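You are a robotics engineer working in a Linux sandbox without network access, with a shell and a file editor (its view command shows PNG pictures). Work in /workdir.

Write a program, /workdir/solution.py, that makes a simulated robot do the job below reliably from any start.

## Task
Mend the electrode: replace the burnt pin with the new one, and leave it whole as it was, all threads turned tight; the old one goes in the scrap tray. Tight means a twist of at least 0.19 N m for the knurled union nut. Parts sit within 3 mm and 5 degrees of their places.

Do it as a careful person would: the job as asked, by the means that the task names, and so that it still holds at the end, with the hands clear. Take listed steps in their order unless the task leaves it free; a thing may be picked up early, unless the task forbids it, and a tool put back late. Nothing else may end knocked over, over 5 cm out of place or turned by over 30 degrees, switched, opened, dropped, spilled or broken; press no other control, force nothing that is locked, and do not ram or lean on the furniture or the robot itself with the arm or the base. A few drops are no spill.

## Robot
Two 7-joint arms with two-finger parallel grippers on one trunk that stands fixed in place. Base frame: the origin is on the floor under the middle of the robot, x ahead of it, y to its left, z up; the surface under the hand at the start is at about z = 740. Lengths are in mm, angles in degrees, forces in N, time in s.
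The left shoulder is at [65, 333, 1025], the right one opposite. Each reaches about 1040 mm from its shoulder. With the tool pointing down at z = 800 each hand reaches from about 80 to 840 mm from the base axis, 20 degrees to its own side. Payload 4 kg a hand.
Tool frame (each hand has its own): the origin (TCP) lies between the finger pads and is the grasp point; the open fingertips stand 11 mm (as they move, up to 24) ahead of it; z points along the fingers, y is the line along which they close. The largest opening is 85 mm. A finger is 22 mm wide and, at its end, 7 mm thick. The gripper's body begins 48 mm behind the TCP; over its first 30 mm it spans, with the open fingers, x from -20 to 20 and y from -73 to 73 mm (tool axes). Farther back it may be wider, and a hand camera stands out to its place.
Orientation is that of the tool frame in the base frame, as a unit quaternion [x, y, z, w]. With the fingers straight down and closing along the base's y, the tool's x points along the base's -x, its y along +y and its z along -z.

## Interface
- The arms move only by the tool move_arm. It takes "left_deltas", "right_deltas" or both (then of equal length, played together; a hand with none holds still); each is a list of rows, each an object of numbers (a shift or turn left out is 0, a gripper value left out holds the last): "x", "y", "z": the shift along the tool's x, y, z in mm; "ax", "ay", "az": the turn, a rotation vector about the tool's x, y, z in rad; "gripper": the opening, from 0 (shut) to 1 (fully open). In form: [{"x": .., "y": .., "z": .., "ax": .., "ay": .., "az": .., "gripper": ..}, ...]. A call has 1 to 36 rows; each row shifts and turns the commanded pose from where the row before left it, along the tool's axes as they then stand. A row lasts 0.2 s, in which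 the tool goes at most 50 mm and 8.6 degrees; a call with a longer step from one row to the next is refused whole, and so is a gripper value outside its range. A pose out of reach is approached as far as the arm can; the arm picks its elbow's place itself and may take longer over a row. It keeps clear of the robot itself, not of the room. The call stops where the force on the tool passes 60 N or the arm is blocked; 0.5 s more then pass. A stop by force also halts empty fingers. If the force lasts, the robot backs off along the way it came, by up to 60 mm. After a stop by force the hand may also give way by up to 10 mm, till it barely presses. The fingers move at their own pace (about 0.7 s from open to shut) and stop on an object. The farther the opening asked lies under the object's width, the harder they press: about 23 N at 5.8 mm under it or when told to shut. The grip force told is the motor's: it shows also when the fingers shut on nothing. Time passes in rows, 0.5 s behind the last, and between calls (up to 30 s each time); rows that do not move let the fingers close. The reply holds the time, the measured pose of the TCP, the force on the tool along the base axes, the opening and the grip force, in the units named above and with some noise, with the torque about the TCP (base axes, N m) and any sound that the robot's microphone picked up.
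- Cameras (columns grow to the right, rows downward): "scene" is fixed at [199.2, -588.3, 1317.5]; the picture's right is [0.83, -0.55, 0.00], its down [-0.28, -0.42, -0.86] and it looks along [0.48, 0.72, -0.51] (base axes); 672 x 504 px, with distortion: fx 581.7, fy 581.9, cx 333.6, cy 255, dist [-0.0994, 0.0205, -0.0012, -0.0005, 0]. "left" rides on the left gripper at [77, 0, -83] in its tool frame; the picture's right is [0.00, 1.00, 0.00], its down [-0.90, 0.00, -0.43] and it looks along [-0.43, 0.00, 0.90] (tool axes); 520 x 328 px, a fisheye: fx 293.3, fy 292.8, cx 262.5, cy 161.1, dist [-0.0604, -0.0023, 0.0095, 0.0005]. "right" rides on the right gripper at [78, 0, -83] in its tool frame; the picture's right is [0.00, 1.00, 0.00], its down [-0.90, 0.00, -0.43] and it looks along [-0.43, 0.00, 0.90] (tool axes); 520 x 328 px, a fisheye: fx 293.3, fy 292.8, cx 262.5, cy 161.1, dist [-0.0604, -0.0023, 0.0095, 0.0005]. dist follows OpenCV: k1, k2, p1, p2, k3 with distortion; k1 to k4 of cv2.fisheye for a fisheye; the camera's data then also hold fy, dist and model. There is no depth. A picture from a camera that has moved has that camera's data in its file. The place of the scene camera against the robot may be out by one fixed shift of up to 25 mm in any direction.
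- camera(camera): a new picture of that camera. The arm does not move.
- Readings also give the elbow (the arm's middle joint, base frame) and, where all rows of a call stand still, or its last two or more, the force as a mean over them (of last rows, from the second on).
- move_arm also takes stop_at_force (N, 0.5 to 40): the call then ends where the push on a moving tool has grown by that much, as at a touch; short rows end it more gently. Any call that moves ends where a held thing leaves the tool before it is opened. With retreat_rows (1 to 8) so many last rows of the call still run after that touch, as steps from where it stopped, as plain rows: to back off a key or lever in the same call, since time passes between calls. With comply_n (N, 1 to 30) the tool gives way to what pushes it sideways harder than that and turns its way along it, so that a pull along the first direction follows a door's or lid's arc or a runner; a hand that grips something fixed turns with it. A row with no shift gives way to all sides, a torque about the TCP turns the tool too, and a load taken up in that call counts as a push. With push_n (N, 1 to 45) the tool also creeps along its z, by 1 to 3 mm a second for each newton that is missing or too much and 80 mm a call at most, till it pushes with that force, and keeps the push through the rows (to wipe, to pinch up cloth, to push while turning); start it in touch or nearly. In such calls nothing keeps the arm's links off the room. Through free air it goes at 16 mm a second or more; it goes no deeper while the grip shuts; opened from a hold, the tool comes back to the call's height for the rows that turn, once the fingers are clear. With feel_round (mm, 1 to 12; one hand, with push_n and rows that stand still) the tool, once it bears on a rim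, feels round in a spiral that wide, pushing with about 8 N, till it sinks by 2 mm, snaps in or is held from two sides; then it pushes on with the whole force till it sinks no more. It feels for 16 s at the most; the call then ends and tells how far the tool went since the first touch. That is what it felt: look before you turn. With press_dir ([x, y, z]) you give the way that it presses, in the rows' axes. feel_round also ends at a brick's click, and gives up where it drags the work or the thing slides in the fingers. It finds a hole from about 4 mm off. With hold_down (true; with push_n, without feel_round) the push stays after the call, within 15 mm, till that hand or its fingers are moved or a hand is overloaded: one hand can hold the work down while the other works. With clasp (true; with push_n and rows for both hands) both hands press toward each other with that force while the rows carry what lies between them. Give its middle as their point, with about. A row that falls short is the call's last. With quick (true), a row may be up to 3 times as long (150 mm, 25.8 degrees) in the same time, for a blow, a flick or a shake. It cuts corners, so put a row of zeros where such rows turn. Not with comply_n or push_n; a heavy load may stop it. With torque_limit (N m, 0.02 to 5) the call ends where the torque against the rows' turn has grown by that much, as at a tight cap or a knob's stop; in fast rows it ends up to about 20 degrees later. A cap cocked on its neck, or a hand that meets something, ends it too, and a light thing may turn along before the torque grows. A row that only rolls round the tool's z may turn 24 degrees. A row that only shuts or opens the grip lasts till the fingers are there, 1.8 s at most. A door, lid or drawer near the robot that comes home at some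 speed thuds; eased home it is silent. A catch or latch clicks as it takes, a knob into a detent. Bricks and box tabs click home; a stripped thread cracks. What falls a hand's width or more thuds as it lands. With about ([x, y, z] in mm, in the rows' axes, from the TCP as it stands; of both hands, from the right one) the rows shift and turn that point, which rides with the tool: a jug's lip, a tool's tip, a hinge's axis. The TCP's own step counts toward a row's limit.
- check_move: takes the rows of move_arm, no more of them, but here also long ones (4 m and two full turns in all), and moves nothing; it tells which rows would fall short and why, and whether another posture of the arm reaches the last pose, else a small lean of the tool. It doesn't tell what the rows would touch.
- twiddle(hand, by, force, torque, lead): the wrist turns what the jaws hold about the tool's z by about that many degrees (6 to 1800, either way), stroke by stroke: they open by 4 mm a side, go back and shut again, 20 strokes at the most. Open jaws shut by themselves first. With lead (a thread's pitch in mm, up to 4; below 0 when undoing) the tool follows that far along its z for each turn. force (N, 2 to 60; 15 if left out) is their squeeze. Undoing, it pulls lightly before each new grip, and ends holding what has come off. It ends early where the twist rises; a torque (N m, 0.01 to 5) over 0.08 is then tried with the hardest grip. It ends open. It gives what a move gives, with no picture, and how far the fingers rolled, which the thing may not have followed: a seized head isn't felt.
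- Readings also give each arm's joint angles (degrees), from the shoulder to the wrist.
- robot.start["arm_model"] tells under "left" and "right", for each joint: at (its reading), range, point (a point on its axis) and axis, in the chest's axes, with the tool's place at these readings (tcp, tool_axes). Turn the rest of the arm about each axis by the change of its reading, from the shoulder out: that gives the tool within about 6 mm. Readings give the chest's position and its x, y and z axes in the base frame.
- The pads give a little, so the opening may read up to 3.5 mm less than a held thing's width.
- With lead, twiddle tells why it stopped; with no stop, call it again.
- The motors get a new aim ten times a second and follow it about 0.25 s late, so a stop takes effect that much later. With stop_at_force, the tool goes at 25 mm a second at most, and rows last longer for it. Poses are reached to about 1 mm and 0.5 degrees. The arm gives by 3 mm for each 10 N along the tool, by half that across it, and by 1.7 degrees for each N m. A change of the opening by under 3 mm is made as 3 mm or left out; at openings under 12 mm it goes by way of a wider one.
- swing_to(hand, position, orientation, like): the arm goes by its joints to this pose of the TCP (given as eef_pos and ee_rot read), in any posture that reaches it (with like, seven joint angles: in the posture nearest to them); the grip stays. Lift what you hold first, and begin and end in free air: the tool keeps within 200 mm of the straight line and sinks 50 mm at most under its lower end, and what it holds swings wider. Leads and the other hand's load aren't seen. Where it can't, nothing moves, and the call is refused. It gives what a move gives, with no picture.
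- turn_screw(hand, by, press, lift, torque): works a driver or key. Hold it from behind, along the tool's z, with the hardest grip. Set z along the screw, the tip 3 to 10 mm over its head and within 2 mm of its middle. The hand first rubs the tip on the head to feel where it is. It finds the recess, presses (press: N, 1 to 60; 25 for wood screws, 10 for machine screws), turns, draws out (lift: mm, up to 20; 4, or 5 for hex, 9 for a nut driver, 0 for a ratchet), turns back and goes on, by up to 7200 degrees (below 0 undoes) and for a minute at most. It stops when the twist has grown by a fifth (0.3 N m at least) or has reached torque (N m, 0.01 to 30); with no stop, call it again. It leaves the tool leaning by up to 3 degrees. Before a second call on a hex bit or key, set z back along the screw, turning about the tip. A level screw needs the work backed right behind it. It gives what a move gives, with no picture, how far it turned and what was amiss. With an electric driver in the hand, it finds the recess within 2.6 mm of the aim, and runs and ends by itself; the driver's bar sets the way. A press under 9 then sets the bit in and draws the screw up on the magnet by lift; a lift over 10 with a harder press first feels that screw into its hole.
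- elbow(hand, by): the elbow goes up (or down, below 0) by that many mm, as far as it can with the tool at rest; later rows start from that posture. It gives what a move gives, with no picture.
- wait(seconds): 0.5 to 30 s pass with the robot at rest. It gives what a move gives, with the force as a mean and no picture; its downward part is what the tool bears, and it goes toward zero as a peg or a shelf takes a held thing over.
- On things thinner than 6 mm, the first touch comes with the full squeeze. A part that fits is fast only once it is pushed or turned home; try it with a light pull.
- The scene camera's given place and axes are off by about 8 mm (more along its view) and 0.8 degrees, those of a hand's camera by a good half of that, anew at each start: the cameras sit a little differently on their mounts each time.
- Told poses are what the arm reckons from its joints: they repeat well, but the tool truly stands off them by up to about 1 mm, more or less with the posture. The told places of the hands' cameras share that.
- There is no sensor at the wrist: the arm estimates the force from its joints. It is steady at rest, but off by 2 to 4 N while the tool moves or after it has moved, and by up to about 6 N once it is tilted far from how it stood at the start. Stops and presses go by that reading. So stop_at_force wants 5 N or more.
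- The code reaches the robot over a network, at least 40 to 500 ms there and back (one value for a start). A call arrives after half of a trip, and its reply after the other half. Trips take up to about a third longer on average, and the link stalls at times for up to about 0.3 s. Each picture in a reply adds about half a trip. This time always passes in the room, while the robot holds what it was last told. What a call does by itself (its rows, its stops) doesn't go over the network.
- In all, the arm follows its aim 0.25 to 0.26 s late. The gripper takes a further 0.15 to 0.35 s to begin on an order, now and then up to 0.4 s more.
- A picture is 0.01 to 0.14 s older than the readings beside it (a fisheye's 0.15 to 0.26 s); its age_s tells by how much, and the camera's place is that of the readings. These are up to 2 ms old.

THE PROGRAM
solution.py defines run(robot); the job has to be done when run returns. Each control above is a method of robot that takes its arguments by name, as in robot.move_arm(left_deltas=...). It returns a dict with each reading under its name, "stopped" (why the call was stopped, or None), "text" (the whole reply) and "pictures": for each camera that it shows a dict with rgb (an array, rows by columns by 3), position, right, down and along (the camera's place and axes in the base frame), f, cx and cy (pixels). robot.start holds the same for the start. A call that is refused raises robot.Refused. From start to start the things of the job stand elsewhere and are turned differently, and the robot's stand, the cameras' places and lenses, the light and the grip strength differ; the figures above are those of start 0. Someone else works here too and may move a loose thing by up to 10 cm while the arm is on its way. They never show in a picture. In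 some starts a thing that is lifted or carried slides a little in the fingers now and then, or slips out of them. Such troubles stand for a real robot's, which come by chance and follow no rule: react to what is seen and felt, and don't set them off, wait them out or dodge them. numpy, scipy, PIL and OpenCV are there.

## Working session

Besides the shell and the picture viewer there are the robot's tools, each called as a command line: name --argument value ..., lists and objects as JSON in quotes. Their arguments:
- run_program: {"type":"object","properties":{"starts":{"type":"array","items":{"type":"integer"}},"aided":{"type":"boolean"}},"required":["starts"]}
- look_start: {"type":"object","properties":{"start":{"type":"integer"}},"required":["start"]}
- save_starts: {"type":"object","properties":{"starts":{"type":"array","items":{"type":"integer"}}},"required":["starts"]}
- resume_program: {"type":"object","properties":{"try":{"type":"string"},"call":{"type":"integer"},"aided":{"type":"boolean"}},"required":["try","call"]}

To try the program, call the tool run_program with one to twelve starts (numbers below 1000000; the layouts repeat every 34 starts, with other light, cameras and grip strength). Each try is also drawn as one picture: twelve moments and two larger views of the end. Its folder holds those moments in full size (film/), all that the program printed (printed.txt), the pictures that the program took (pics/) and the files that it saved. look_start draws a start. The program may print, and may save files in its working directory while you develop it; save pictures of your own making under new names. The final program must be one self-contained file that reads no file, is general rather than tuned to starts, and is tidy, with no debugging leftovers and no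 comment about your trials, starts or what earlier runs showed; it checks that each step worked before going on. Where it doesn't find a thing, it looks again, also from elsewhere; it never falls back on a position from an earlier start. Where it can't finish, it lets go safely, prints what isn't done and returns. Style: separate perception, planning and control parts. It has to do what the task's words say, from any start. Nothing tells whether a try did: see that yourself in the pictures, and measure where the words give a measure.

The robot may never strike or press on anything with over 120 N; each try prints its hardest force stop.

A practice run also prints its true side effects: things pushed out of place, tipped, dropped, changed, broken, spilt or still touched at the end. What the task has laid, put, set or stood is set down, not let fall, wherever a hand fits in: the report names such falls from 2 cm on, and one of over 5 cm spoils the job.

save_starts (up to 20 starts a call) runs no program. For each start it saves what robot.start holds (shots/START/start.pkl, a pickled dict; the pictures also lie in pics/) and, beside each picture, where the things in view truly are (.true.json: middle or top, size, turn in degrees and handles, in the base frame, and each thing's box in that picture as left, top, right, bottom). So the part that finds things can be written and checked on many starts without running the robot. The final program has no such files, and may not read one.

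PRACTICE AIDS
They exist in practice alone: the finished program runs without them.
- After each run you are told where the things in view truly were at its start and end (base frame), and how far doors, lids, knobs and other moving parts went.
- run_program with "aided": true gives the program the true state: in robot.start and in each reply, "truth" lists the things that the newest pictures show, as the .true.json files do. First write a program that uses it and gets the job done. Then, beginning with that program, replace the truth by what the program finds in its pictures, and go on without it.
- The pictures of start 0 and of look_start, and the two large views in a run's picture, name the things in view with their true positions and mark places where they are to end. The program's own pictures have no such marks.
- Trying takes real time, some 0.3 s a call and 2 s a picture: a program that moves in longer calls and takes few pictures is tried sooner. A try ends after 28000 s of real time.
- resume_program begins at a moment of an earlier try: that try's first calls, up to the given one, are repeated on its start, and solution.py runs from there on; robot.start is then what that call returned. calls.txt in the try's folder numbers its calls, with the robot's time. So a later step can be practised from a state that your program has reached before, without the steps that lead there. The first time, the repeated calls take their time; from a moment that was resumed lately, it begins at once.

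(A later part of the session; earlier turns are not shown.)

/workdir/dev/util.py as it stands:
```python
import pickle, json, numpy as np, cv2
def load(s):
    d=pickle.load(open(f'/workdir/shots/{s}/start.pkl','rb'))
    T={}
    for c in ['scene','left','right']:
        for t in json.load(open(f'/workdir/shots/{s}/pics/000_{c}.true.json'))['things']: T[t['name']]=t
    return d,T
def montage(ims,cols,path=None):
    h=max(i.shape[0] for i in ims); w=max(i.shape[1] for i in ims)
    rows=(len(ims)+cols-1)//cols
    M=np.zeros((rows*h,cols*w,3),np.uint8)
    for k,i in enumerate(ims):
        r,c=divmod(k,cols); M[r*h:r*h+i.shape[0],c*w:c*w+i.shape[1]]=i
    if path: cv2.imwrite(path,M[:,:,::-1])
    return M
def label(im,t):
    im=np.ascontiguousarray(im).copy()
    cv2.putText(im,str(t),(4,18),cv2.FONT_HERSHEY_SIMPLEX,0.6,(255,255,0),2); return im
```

View /workdir/pics/m0.png

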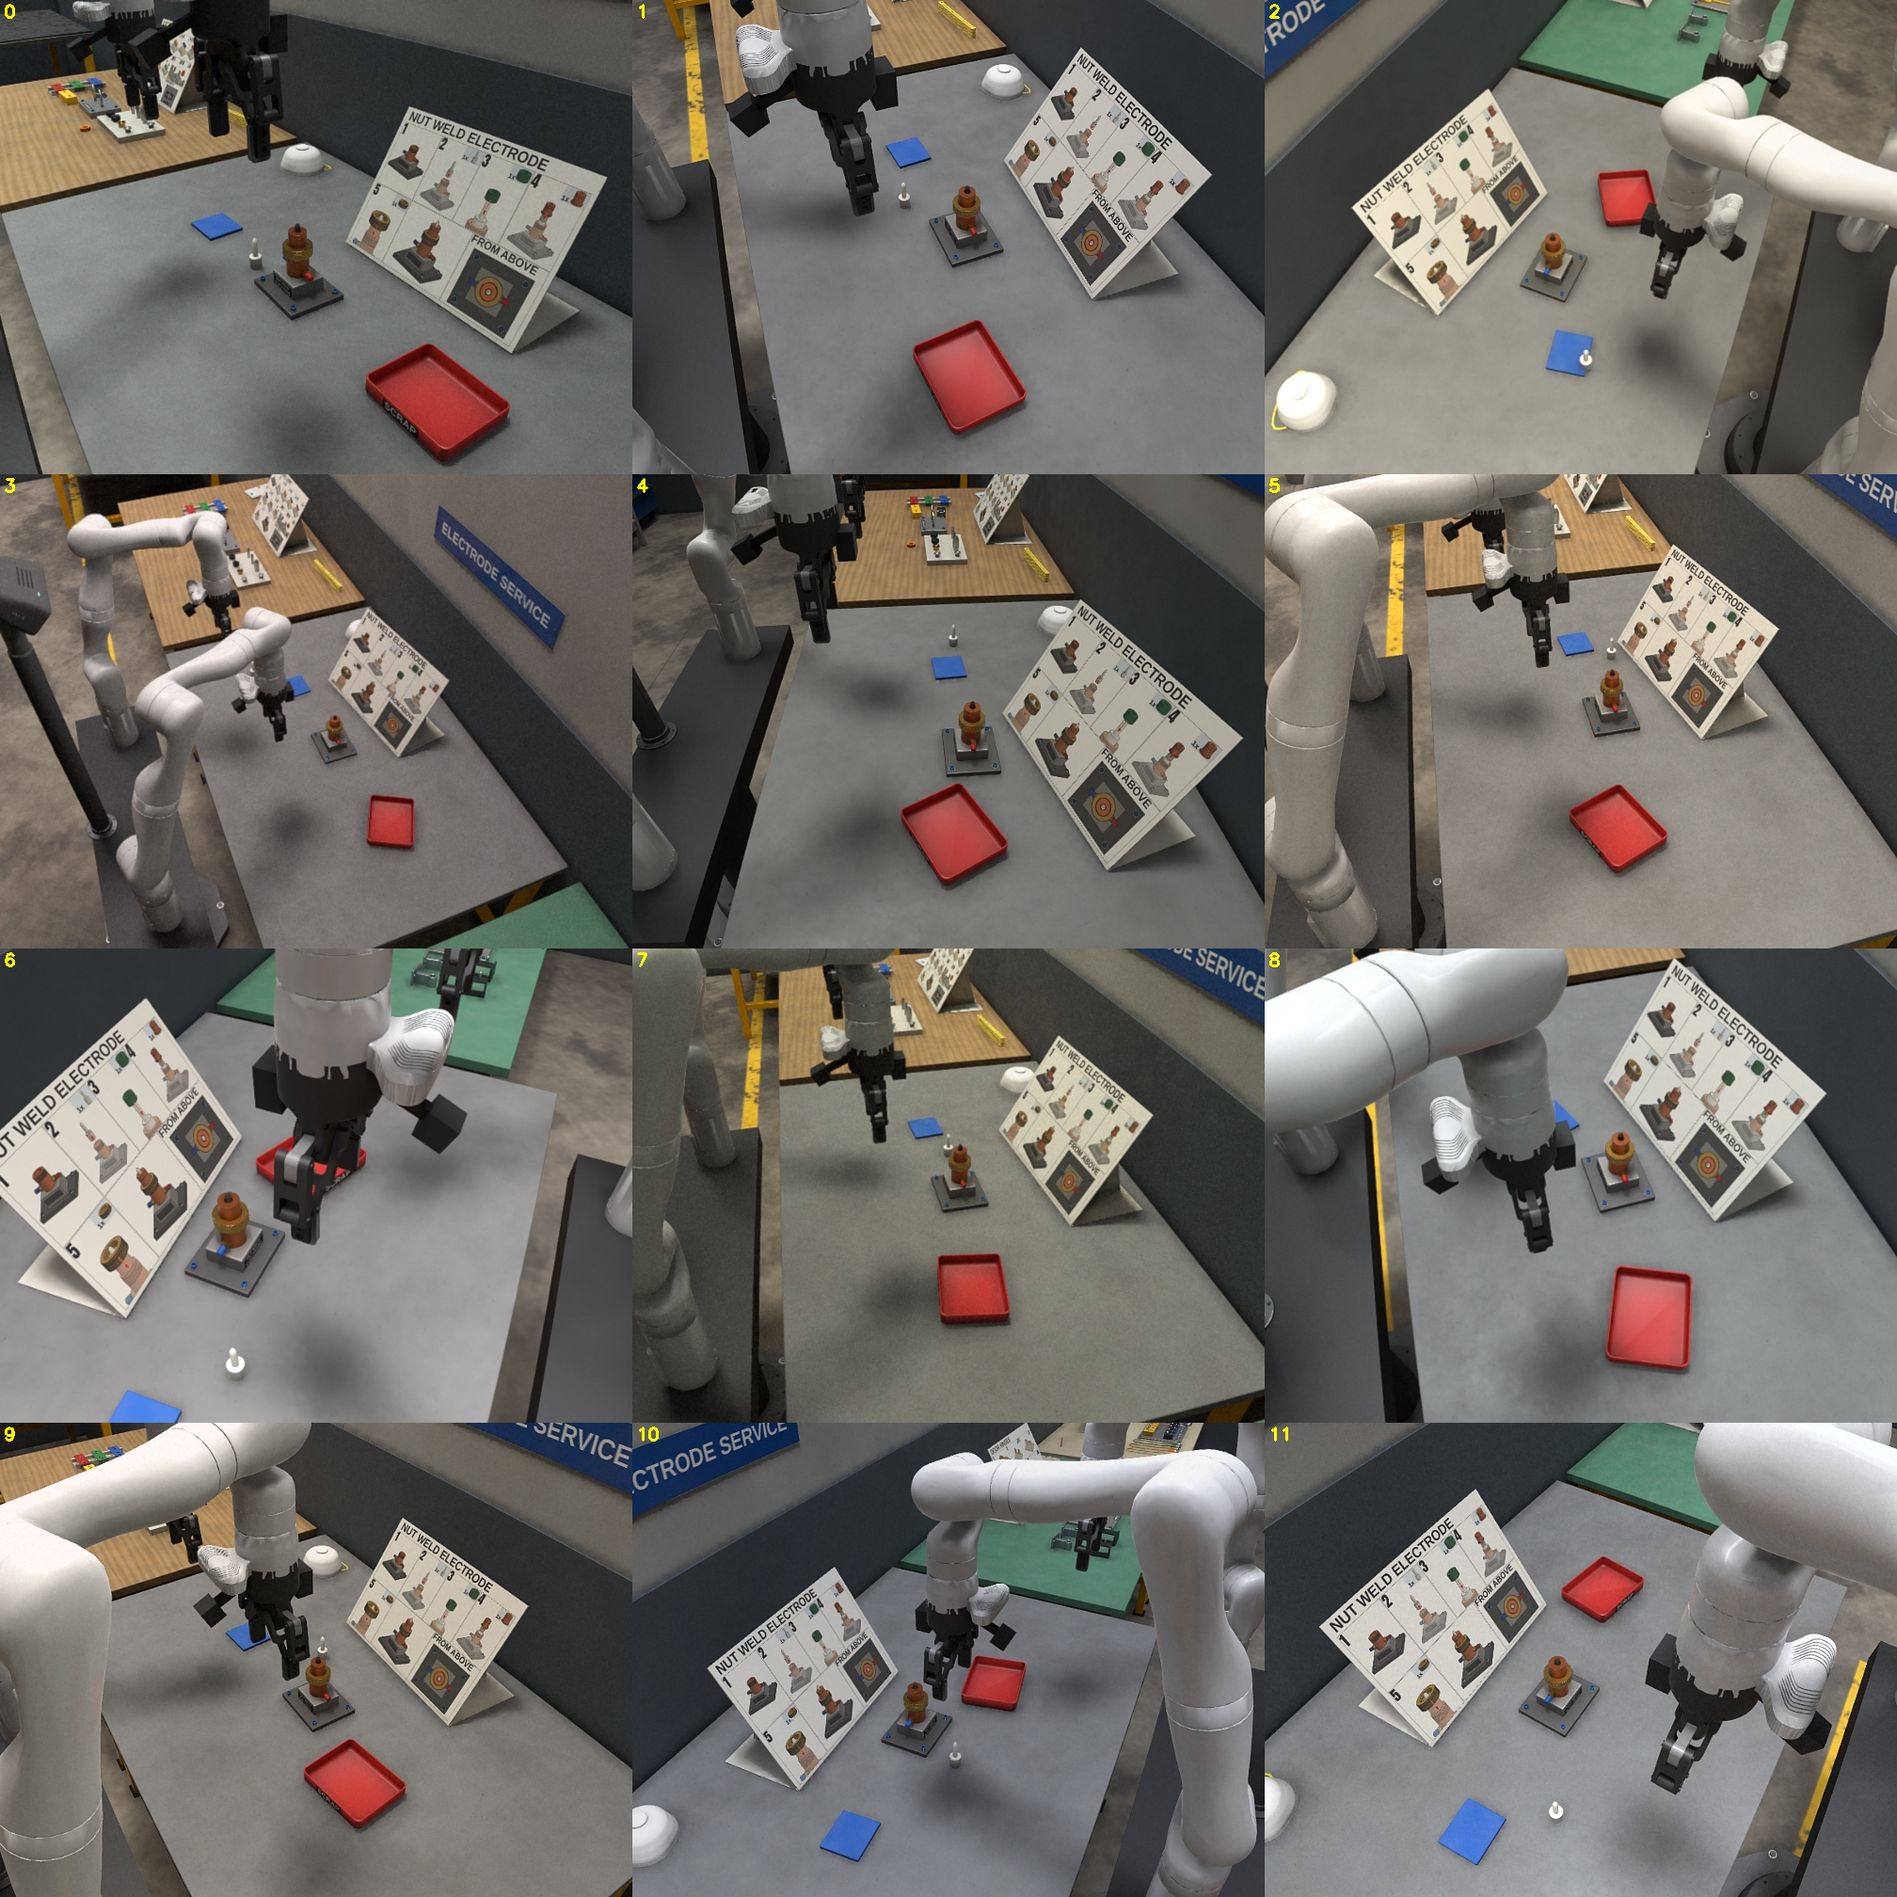

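View /workdir/pics/m1.png

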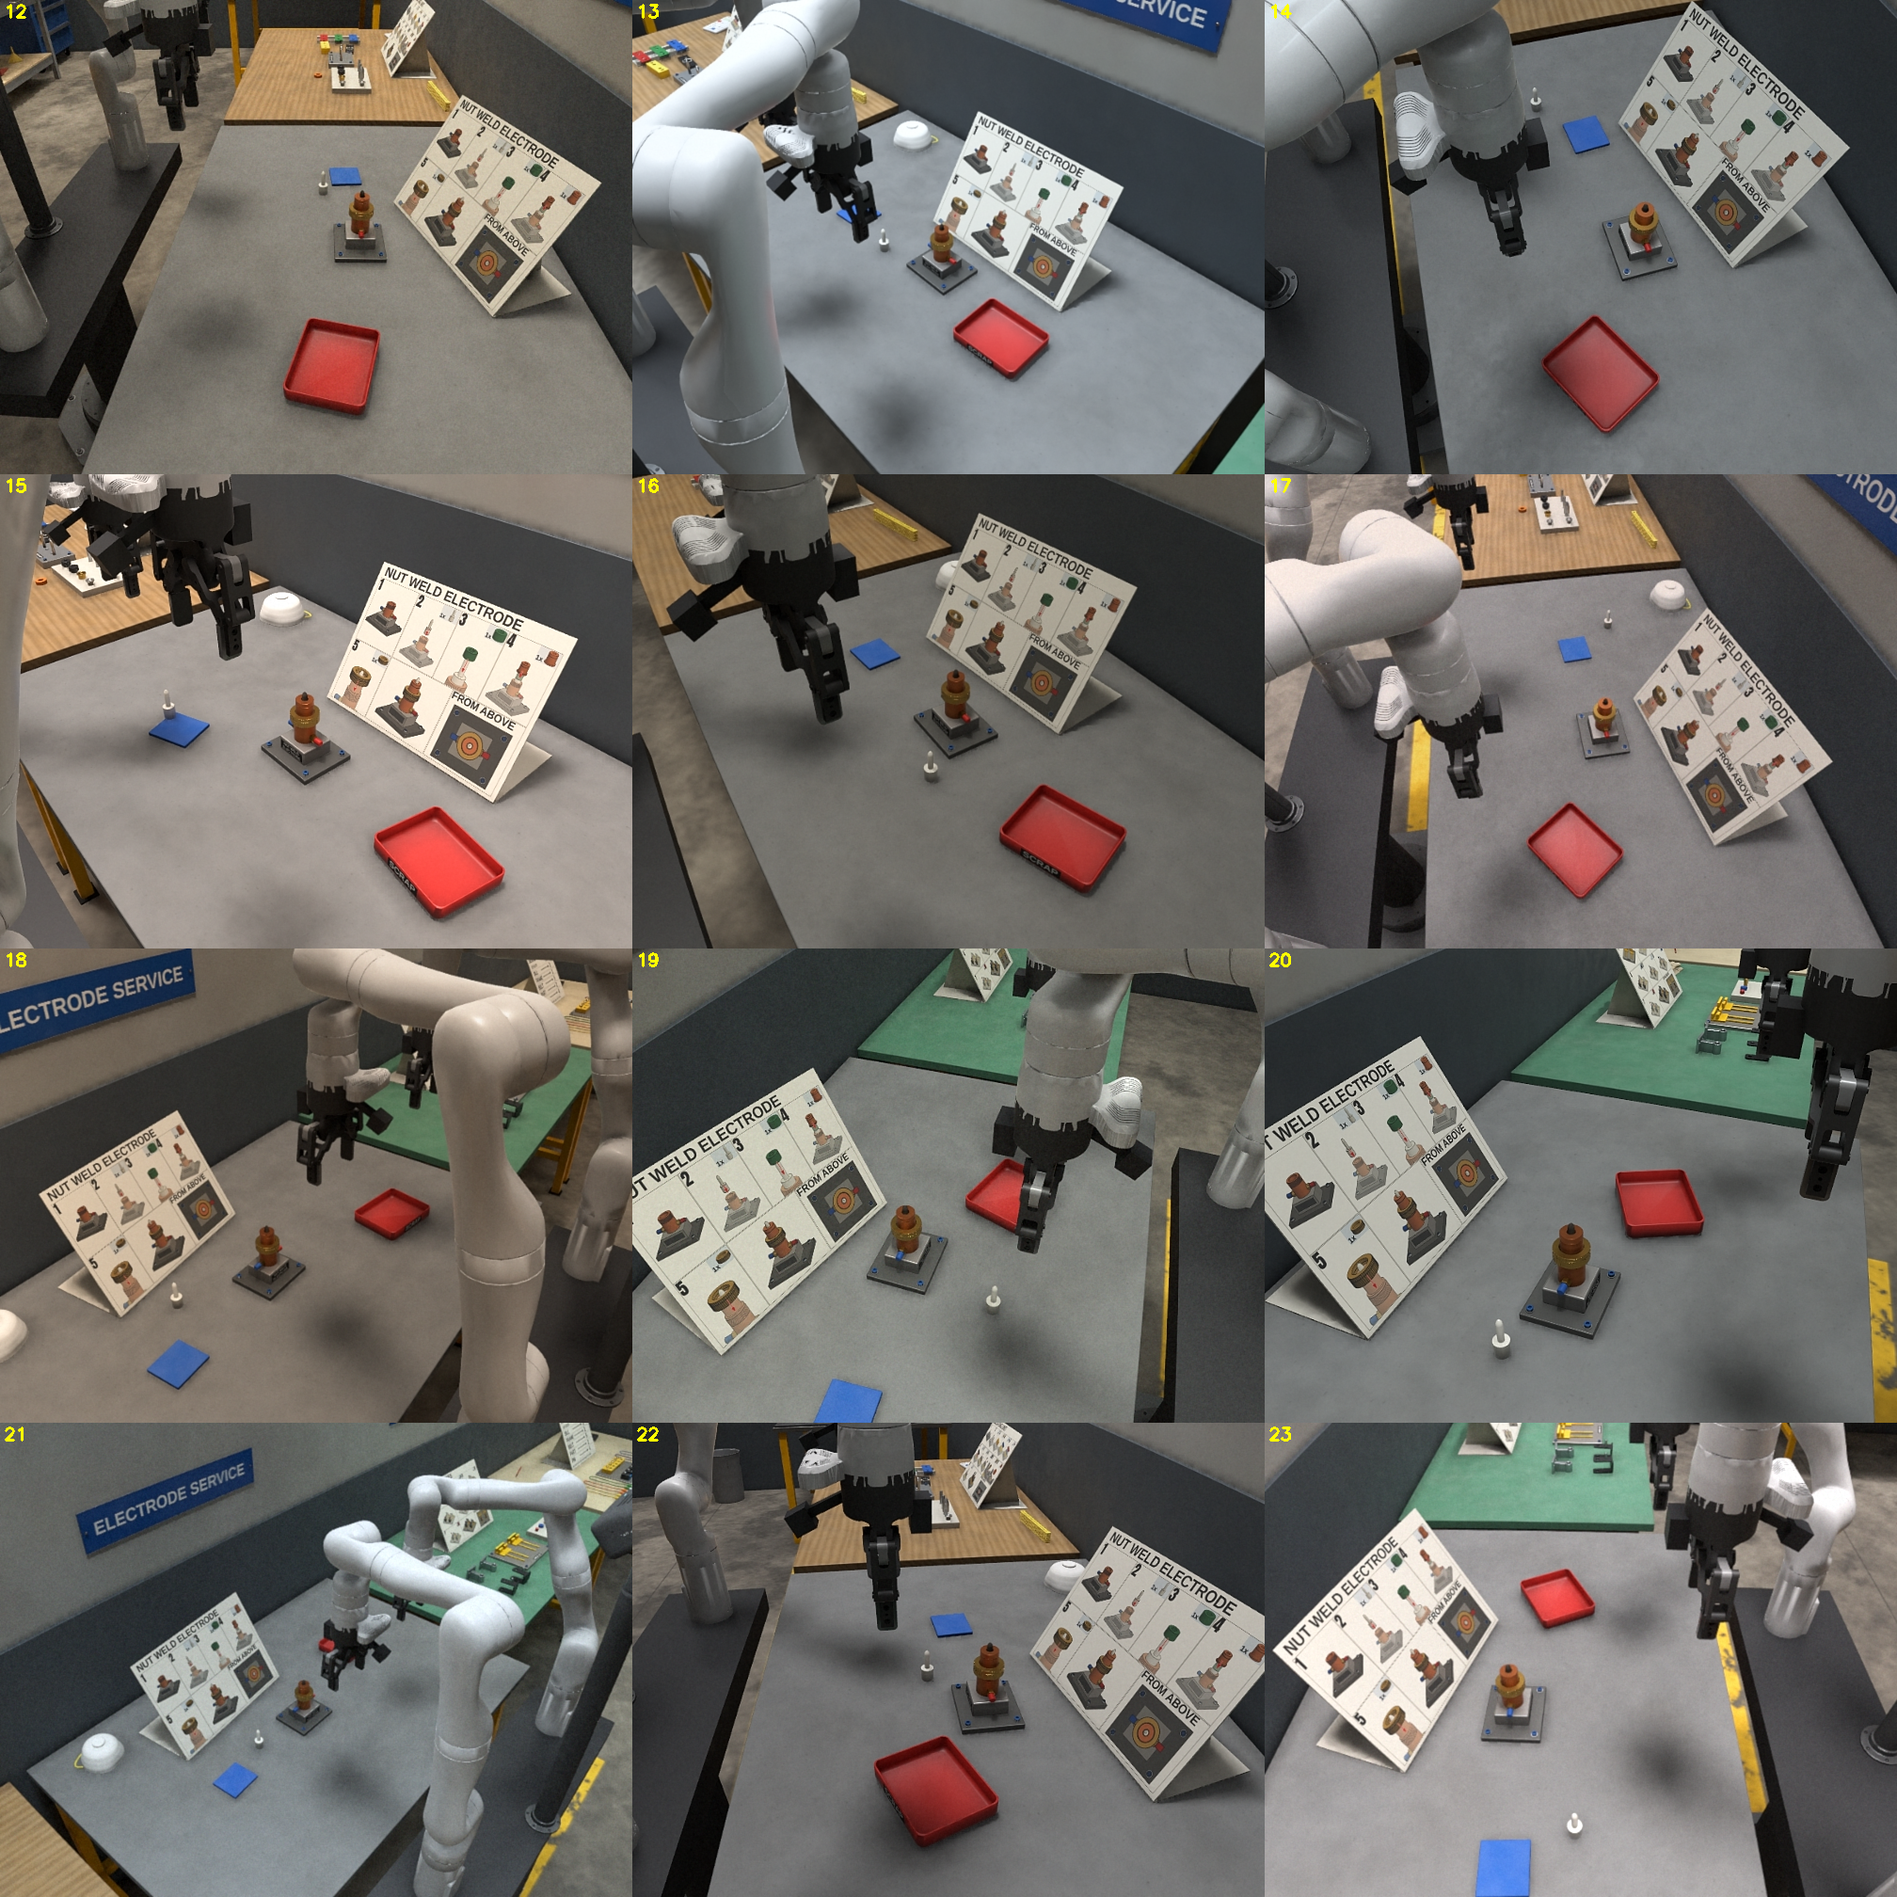

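View /workdir/pics/m2.png

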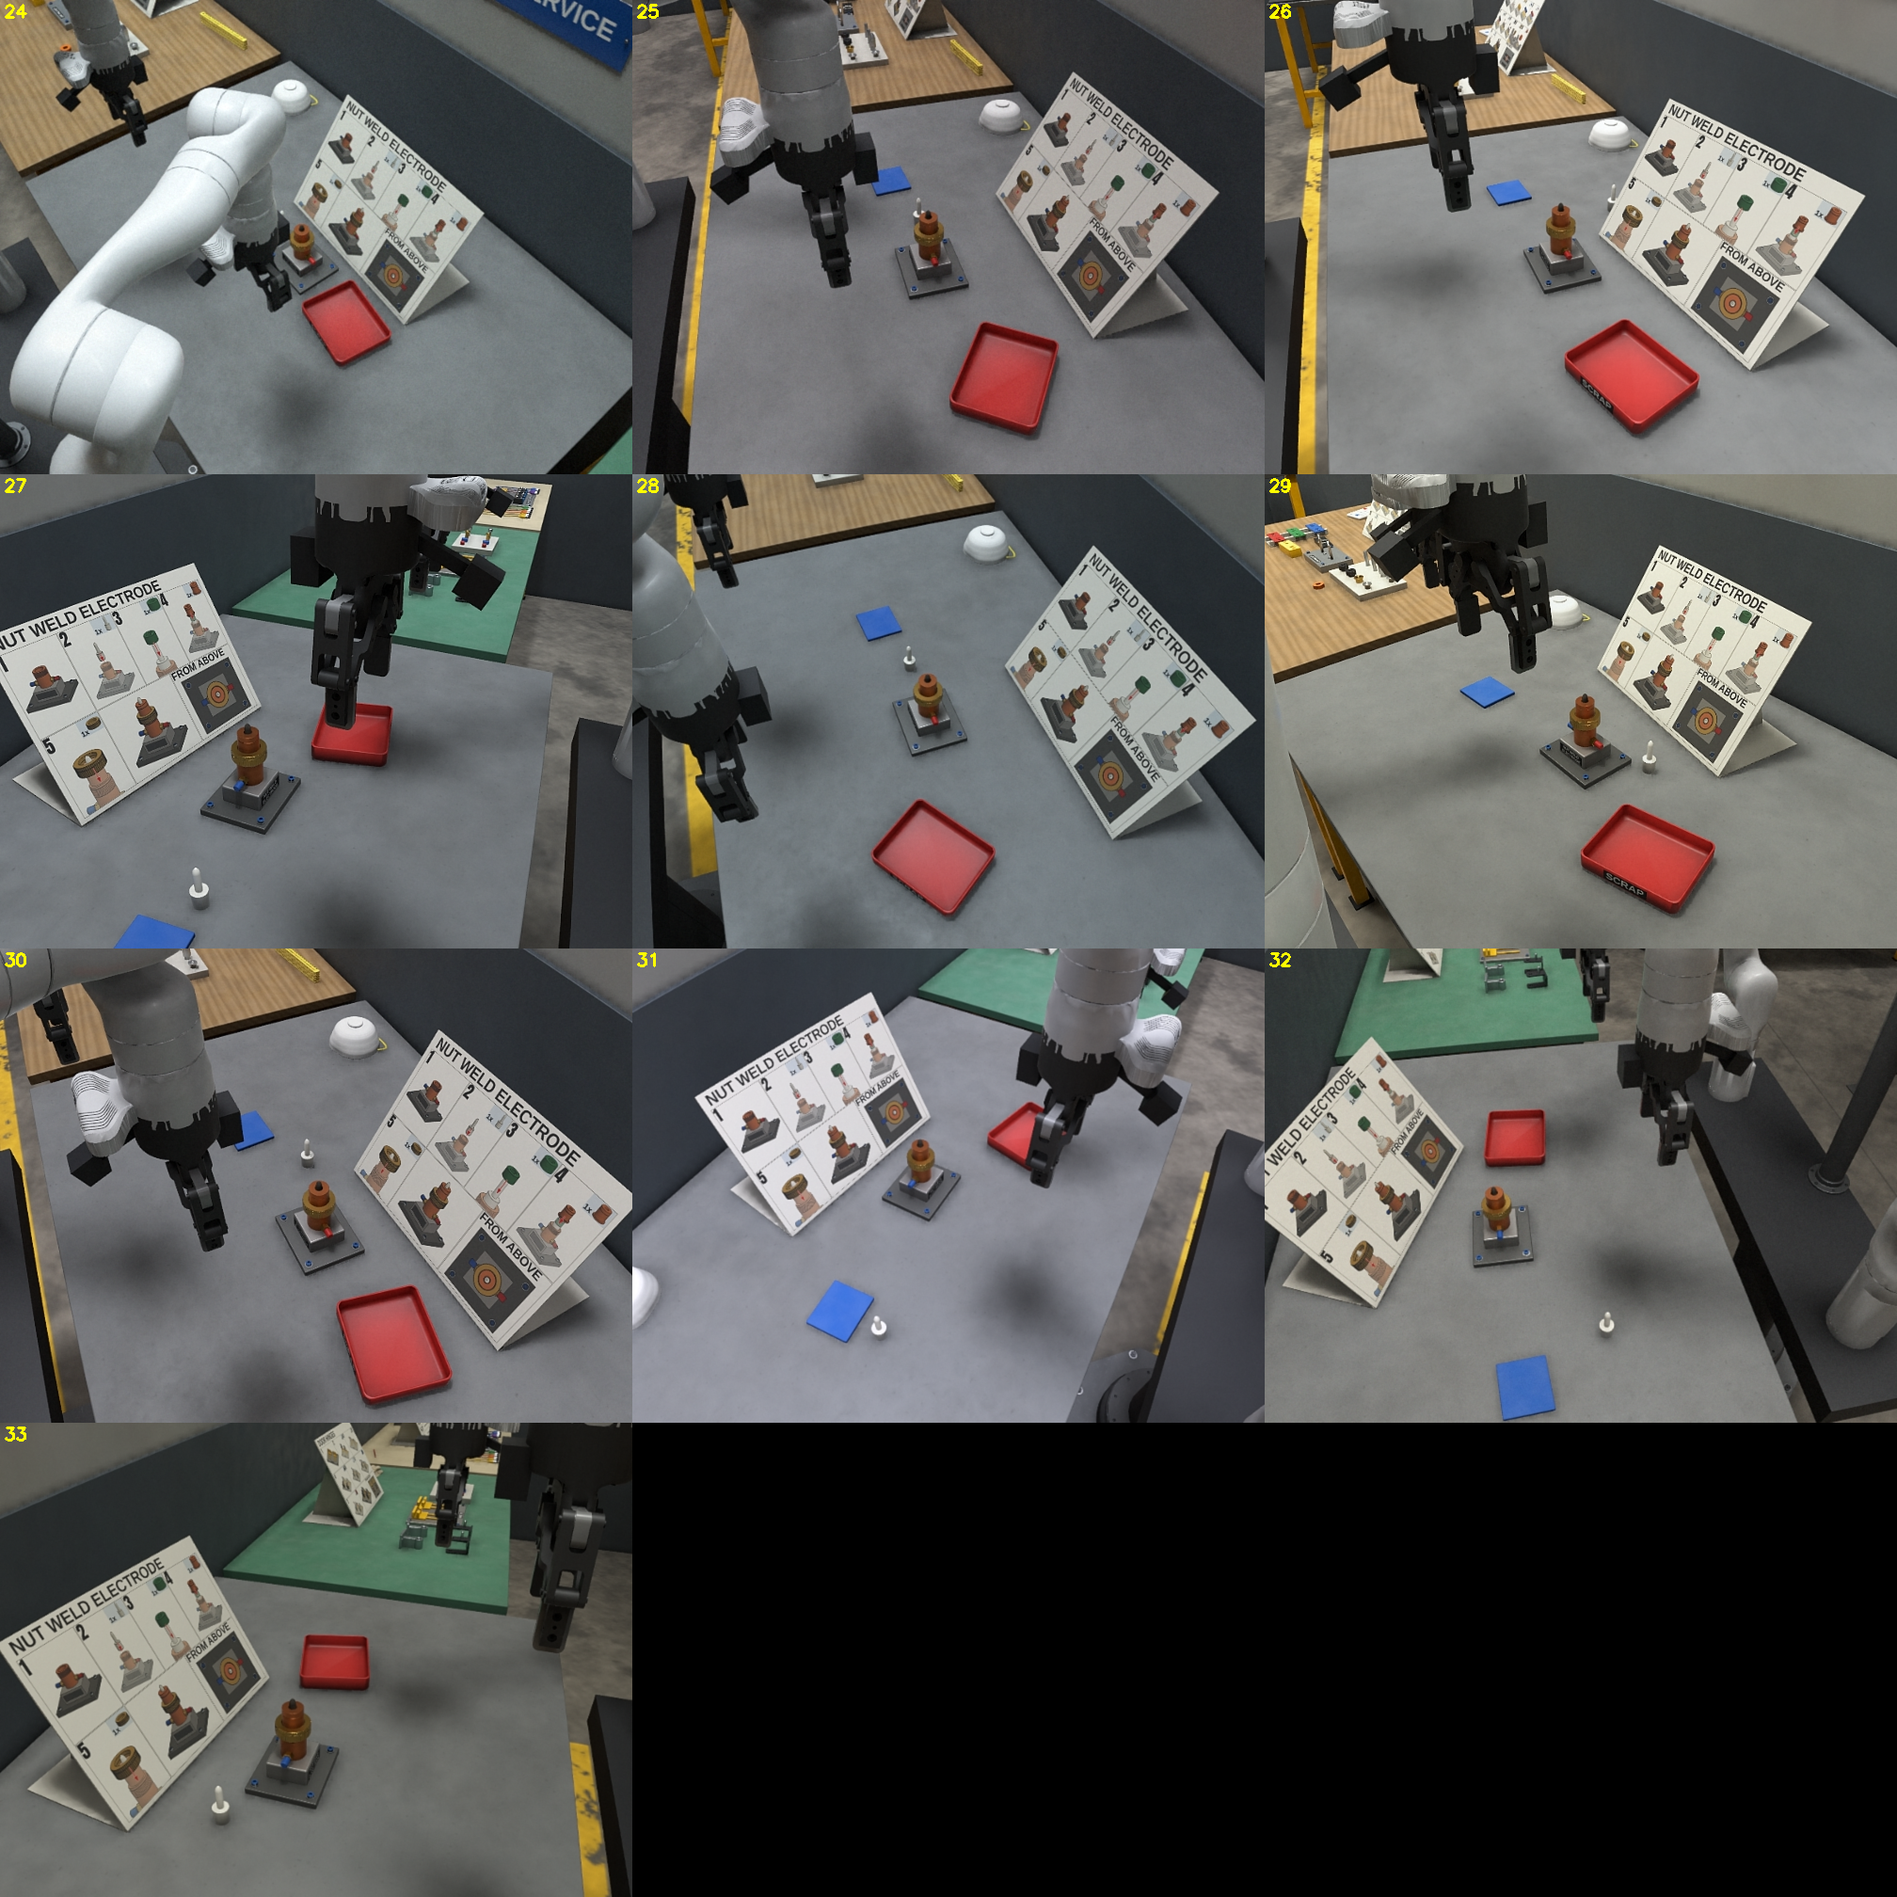

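```bash
cd /workdir; cat > dev/base.py <<'E'
import numpy as np, pickle
from scipy.spatial.transform import Rotation as Rot
DOWN=np.array([[-1.,0,0],[0,1,0],[0,0,-1]])
def ori(yaw=0,tilt=0):
    return Rot.from_euler('z',yaw,degrees=True).as_matrix()@Rot.from_euler('y',-tilt,degrees=True).as_matrix()@DOWN
class R:
    def __init__(s,robot):
        s.r=robot; s.last=robot.start; s.log=[]; s.verbose=True
    def note(s,name,rep,h=None):
        s.last=rep if 'left_eef_pos' in rep else s.last
        s.log.append((name,rep))
        if s.verbose:
            keep=[l for l in rep['text'].split('\n') if not (h and l.startswith('left' if h=='right' else 'right')) and not l.startswith('chest') and '_elbow' not in l]
            print('>>',len(s.log),name,'pics',list(rep.get('pictures',{})),'stopped',rep.get('stopped'),'|',' | '.join(keep))
        return rep
    def pose(s,h):
        return np.array(s.last[h+'_eef_pos']),Rot.from_quat(s.last[h+'_ee_rot']).as_matrix()
    def rows(s,h,p,M=None,step=40,grip=None):
        p0,M0=s.pose(h)
        if M is None: M=M0
        rv=Rot.from_matrix(M0.T@M).as_rotvec(); d=np.array(p,float)-p0
        n=max(1,int(np.ceil(np.linalg.norm(d)/step)),int(np.ceil(np.linalg.norm(rv)/0.14)))
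        out=[];Mi=M0
        for i in range(n):
            t=Mi.T@d/n
            row=dict(x=t[0],y=t[1],z=t[2],ax=rv[0]/n,ay=rv[1]/n,az=rv[2]/n)
            if grip is not None: row['gripper']=grip/85
            out.append({k:float(v) for k,v in row.items()}); Mi=Mi@Rot.from_rotvec(rv/n).as_matrix()
        return out
    def go(s,h,p,M=None,step=40,grip=None,**k):
        return s.note(f'go {np.round(p,1)}',s.r.move_arm(**{h+'_deltas':s.rows(h,p,M,step,grip)},**k),h)
    def grip(s,h,w):
        return s.note(f'grip {w}',s.r.move_arm(**{h+'_deltas':[{'gripper':w/85}]}),h)
    def cam(s,c):
        rep=s.r.camera(camera=c); s.log.append(('cam',rep)); print('>> cam',len(s.log),list(rep.keys())); return rep
    def truth(s,rep=None):
        for t in (rep or s.last).get('truth',[]): print('   T',t)
    def save(s):
        pickle.dump(s.log,open('log.pkl','wb'))
E
cat > dev/e1.py <<'E'
def run(robot):
    r=R(robot); h='left'
    print(robot.start.get('truth'))
    E=np.array([640,100,0.])
    r.go(h,E+[0,0,960],ori(0)); r.cam(h)
    r.go(h,E+[0,0,900],ori(0)); r.cam(h)
    r.go(h,E+[-60,0,880],ori(0,30)); r.cam(h)
    r.go(h,E+[0,0,910],ori(0))
    r.go(h,E+[0,0,836],ori(0),grip=70,step=15); r.cam(h)
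    r.grip(h,45)
    r.note('wait',robot.wait(seconds=1),h)
    for k in range(3):
        rep=r.note('tw',robot.twiddle(hand=h,by=-1080,force=30,torque=1.0,lead=-2),h)
        r.truth(r.cam(h))
        if rep['left_grip_force']>5: break
    r.cam('scene')
    r.save()
E
cat dev/base.py dev/e1.py > solution.py
```

```text
(no output)
```

run_program --starts '[0]' --aided true

```text
start 0: the program ran to its end; ended at 218 s after 18 calls; force stops 0; side effects: none; picture: runs/003_start0/film.png
truly, at the start (base frame, mm): new pin middle [616.0, 214.0, 772.0], turned -110.0 degrees; copper head middle [640.0, 100.0, 848.0], turned -90.0 degrees; knurled union nut middle [640.0, 100.0, 831.0], turned -90.0 degrees; burnt pin middle [640.0, 100.0, 848.0], turned -90.0 degrees; tray top [651.0, -235.0, 744.0], turned -89.0 degrees; blue pad middle [620.0, 400.0, 744.0], turned -86.0 degrees
truly, at the end (base frame, mm): new pin middle [616.0, 214.0, 772.0], turned -110.0 degrees; copper head middle [640.0, 100.0, 848.0], turned -90.0 degrees; knurled union nut middle [640.0, 100.0, 837.0], turned 26.0 degrees; burnt pin middle [640.0, 100.0, 848.0], turned -90.0 degrees; tray top [651.0, -235.0, 744.0], turned -89.0 degrees; leaflet middle [914.0, -17.0, 873.0], turned -89.0 degrees; scrap tray middle [651.0, -235.0, 755.0], turned -89.0 degrees; blue pad middle [620.0, 400.0, 744.0], turned -86.0 degrees
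66.0]}
   T {'name': 'knurled union nut', 'centre': [640.0, 100.0, 837.0], 'size': [52.0, 52.0, 18.0], 'yaw': -112.0, 'tilt': 0, 'foot_top_z': [828.0, 846.0]}
   T {'name': 'burnt pin', 'centre': [640.0, 100.0, 848.0], 'size': [24.0, 24.0, 64.0], 'yaw': -90.0, 'tilt': 0, 'foot_top_z': [816.0, 880.0]}
   T {'name': 'tray', 'top': [651.0, -235.0, 744.0], 'size': [154.0, 124.0], 'yaw': -89.0}
   T {'name': 'leaflet', 'centre': [914.0, -17.0, 873.0], 'size': [420.0, 193.0, 265.0], 'yaw': -89.0, 'tilt': 0, 'foot_top_z': [740.0, 1005.0]}
   T {'name': 'blue pad', 'centre': [620.0, 400.0, 744.0], 'size': [90.0, 80.0, 8.0], 'yaw': -86.0, 'tilt': 0, 'foot_top_z': [740.0, 748.0]}
   T {'name': 'scrap tray', 'centre': [651.0, -235.0, 755.0], 'size': [160.0, 130.0, 30.0], 'yaw': -89.0, 'tilt': 0, 'foot_top_z': [740.0, 770.0]}
>> 16 tw pics [] stopped the grip shut on nothing | time: 217.8 | left_eef_pos: [637.8, 54.0, 848.7] | left_ee_rot: [0.912, 0.409, -0.009, 0.004] | left_ft_force: [-0.4, -0.3, 0.0] | left_mean force: [-0.36, -0.26, -0.01] | left_wrist_torque: [-0.12, 0.15, 0.18] | left_grip_width: 0.0 | left_grip_force: 14.2 | left_joint angles: [30.1, 55.4, 12.9, 54.8, -12.2, 71.3, -67.0] | fingers rolled: -304.0 | strokes: 3 | stopped: the grip shut on nothing
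>> cam 17 ['stopped', 'text', 'taken', 'truth', 'pictures']
   T {'name': 'new pin', 'centre': [616.0, 214.0, 772.0], 'size': [24.0, 24.0, 64.0], 'yaw': -110.0, 'tilt': 0, 'foot_top_z': [740.0, 804.0]}
   T {'name': 'copper head', 'centre': [640.0, 100.0, 848.0], 'size': [39.0, 39.0, 36.0], 'yaw': -90.0, 'tilt': 0, 'foot_top_z': [830.0, 866.0]}
   T {'name': 'knurled union nut', 'centre': [640.0, 100.0, 837.0], 'size': [52.0, 52.0, 18.0], 'yaw': 26.0, 'tilt': 0, 'foot_top_z': [828.0, 846.0]}
   T {'name': 'burnt pin', 'centre': [640.0, 100.0, 848.0], 'size': [24.0, 24.0, 64.0], 'yaw': -90.0, 'tilt': 0, 'foot_top_z': [816.0, 880.0]}
   T {'name': 'tray', 'top': [651.0, -235.0, 744.0], 'size': [154.0, 124.0], 'yaw': -89.0}
   T {'name': 'leaflet', 'centre': [914.0, -17.0, 873.0], 'size': [420.0, 193.0, 265.0], 'yaw': -89.0, 'tilt': 0, 'foot_top_z': [740.0, 1005.0]}
   T {'name': 'scrap tray', 'centre': [651.0, -235.0, 755.0], 'size': [160.0, 130.0, 30.0], 'yaw': -89.0, 'tilt': 0, 'foot_top_z': [740.0, 770.0]}
   T {'name': 'blue pad', 'centre': [620.0, 400.0, 744.0], 'size': [90.0, 80.0, 8.0], 'yaw': -86.0, 'tilt': 0, 'foot_top_z': [740.0, 748.0]}
>> cam 18 ['stopped', 'text', 'taken', 'truth', 'pictures']
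```

```bash
cd /workdir; ls runs/003_start0 runs/003_start0/pics; grep -v '^   T' runs/003_start0/printed.txt | cut -c1-600 | tail -n +2; cat runs/003_start0/calls.txt | cut -c1-200
```

```text
runs/003_start0:
calls.txt
film
film.png
log.pkl
pics
printed.txt
solution.py

runs/003_start0/pics:
000_left.json
000_left.png
000_right.json
000_right.png
000_scene.json
000_scene.png
002_left.json
002_left.png
004_left.json
004_left.png
007_left.json
007_left.png
010_left.json
010_left.png
016_left.json
016_left.png
019_left.json
019_left.png
022_left.json
022_left.png
023_scene.json
023_scene.png
>> 1 go [640. 100. 960.] pics [] stopped None | time: 2.2 | left_eef_pos: [640.5, 100.1, 959.8] | left_ee_rot: [0.0, 1.0, 0.002, -0.001] | left_ft_force: [0.1, -0.8, 0.1] | left_wrist_torque: [0.0, 0.04, -0.01] | left_grip_width: 85.2 | left_grip_force: 0.0 | left_joint angles: [44.5, 60.5, 75.9, 50.3, -58.4, 98.8, -175.5] | left joints allow a turn about the tool's z of: [360.0, 0.0]
>> cam 2 ['stopped', 'text', 'taken', 'truth', 'pictures']
>> 3 go [640. 100. 900.] pics [] stopped None | time: 3.6 | left_eef_pos: [639.6, 99.7, 899.4] | left_ee_rot: [0.0, 1.0, -0.002, 0.001] | left_ft_force: [-0.3, -0.1, 1.7] | left_wrist_torque: [-0.15, -0.09, 0.12] | left_grip_width: 85.2 | left_grip_force: 0.1 | left_joint angles: [46.8, 63.5, 73.8, 58.3, -59.5, 91.2, -171.9] | left joints allow a turn about the tool's z of: [360.0, 0.0]
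>> cam 4 ['stopped', 'text', 'taken', 'truth', 'pictures']
>> 5 go [580. 100. 880.] pics [] stopped None | time: 5.4 | left_eef_pos: [579.9, 100.2, 881.1] | left_ee_rot: [-0.003, 0.966, 0.0, 0.259] | left_ft_force: [1.8, -0.4, 0.6] | left_wrist_torque: [0.01, 0.49, 0.32] | left_grip_width: 85.2 | left_grip_force: 0.0 | left_joint angles: [77.5, 59.0, 82.8, 107.9, -77.8, 48.3, -147.9] | left joints allow a turn about the tool's z of: [360.0, -30.0]
>> cam 6 ['stopped', 'text', 'taken', 'truth', 'pictures']
>> 7 go [640. 100. 910.] pics [] stopped None | time: 7.1 | left_eef_pos: [640.1, 98.6, 909.0] | left_ee_rot: [0.002, 1.0, 0.002, -0.001] | left_ft_force: [-1.3, -1.4, -0.3] | left_wrist_torque: [0.09, -0.09, 0.07] | left_grip_width: 85.2 | left_grip_force: 0.1 | left_joint angles: [46.2, 62.8, 73.1, 56.3, -58.1, 92.3, -173.2] | left joints allow a turn about the tool's z of: [360.0, 0.0]
>> 8 go [640. 100. 836.] pics [] stopped None | time: 8.7 | left_eef_pos: [640.0, 100.3, 835.5] | left_ee_rot: [0.001, 1.0, 0.0, -0.001] | left_ft_force: [0.7, -0.3, 0.8] | left_wrist_torque: [0.0, 0.11, 0.09] | left_grip_width: 70.3 | left_grip_force: 0.1 | left_joint angles: [47.3, 67.8, 71.3, 62.5, -61.6, 85.1, -169.7] | left joints allow a turn about the tool's z of: [360.0, -10.0]
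>> cam 9 ['stopped', 'text', 'taken', 'truth', 'pictures']
>> 10 grip 45 pics [] stopped None | time: 10.8 | left_eef_pos: [640.1, 100.0, 836.3] | left_ee_rot: [0.001, 1.0, 0.0, -0.001] | left_ft_force: [-1.8, -2.5, 1.6] | left_mean force: [-0.02, -1.1, 0.93] | left_wrist_torque: [0.01, 0.01, 0.09] | left_grip_width: 52.0 | left_grip_force: 22.5 | left_joint angles: [47.3, 67.7, 71.3, 62.5, -61.6, 85.1, -169.7] | left joints allow a turn about the tool's z of: [360.0, -10.0]
>> 11 wait pics [] stopped None | time: 12.5 | left_eef_pos: [640.1, 100.0, 836.3] | left_ee_rot: [0.001, 1.0, 0.0, -0.001] | left_ft_force: [-1.7, -2.5, 1.1] | left_mean force: [-1.5, -2.38, 1.01] | left_wrist_torque: [-0.03, -0.05, 0.11] | left_grip_width: 52.0 | left_grip_force: 23.1 | left_joint angles: [47.3, 67.7, 71.3, 62.5, -61.6, 85.1, -169.7]
>> 12 tw pics [] stopped None | time: 82.9 | left_eef_pos: [639.6, 100.0, 839.7] | left_ee_rot: [0.178, 0.984, 0.001, 0.005] | left_ft_force: [0.6, 0.5, 0.9] | left_mean force: [0.61, 0.54, 0.8] | left_wrist_torque: [-0.13, 0.22, 0.08] | left_grip_width: 65.2 | left_grip_force: 0.1 | left_joint angles: [40.7, 57.9, 45.3, 63.1, -39.1, 72.5, -158.6] | fingers rolled: -700.0 | strokes: 5
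>> cam 13 ['stopped', 'text', 'taken', 'truth', 'pictures']
>> 14 tw pics [] stopped None | time: 154.3 | left_eef_pos: [639.5, 100.2, 843.9] | left_ee_rot: [0.175, 0.984, -0.007, 0.0] | left_ft_force: [0.4, 0.9, 0.9] | left_mean force: [0.34, 0.9, 0.7] | left_wrist_torque: [-0.27, 0.02, 0.12] | left_grip_width: 65.2 | left_grip_force: 0.0 | left_joint angles: [37.3, 56.2, 38.0, 62.0, -33.4, 71.7, -161.9] | fingers rolled: -720.0 | strokes: 5
>> cam 15 ['stopped', 'text', 'taken', 'truth', 'pictures']
>> 16 tw pics [] stopped the grip shut on nothing | time: 217.8 | left_eef_pos: [637.8, 54.0, 848.7] | left_ee_rot: [0.912, 0.409, -0.009, 0.004] | left_ft_force: [-0.4, -0.3, 0.0] | left_mean force: [-0.36, -0.26, -0.01] | left_wrist_torque: [-0.12, 0.15, 0.18] | left_grip_width: 0.0 | left_grip_force: 14.2 | left_joint angles: [30.1, 55.4, 12.9, 54.8, -12.2, 71.3, -67.0] | fingers rolled: -304.0 | strokes: 3 | stopped: the grip shut on nothing
>> cam 17 ['stopped', 'text', 'taken', 'truth', 'pictures']
>> cam 18 ['stopped', 'text', 'taken', 'truth', 'pictures']
1 2.2 s move_arm
2 2.3 s camera
3 3.6 s move_arm
4 3.7 s camera
5 5.4 s move_arm
6 5.5 s camera
7 7.1 s move_arm
8 8.7 s move_arm
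9 8.8 s camera
10 10.8 s move_arm
11 12.5 s wait
12 82.9 s twiddle
13 83.0 s camera
14 154.3 s twiddle
15 154.5 s camera
16 217.8 s twiddle
17 217.9 s camera
18 218.1 s camera
```

```bash
cd /workdir/dev; cat >> util.py <<'E'
import glob,os
def rd(p): return cv2.imread(p)[:,:,::-1]
def runpics(run,names,cols,out,scale=1,crop=None):
    ims=[]
    for n in names:
        f=glob.glob(f'/workdir/runs/{run}*/pics/{n}*.png')[0]
        im=rd(f)
        if crop: im=im[crop[1]:crop[3],crop[0]:crop[2]]
        if scale!=1: im=cv2.resize(im,None,fx=scale,fy=scale,interpolation=cv2.INTER_CUBIC if scale>1 else cv2.INTER_AREA)
        ims.append(label(im,os.path.basename(f)[:-4]))
    montage(ims,cols,out)
E
python3 -c "
from util import *
runpics('003',['002','004','007','010','016','019'],2,'../pics/a.png',1.4)
import pickle
L=pickle.load(open('../runs/003_start0/log.pkl','rb'))
for n,r in L:
    if n=='cam': print([ (t['centre'],t['yaw']) for t in r['truth'] if 'nut' in t['name']])
"
```

```text
[([640.0, 100.0, 831.0], -90.0)]
[([640.0, 100.0, 831.0], -90.0)]
[([640.0, 100.0, 831.0], -90.0)]
[([640.0, 100.0, 831.0], -90.0)]
[([640.0, 100.0, 834.0], -111.0)]
[([640.0, 100.0, 837.0], -112.0)]
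[([640.0, 100.0, 837.0], 26.0)]
[([640.0, 100.0, 837.0], 26.0)]
```

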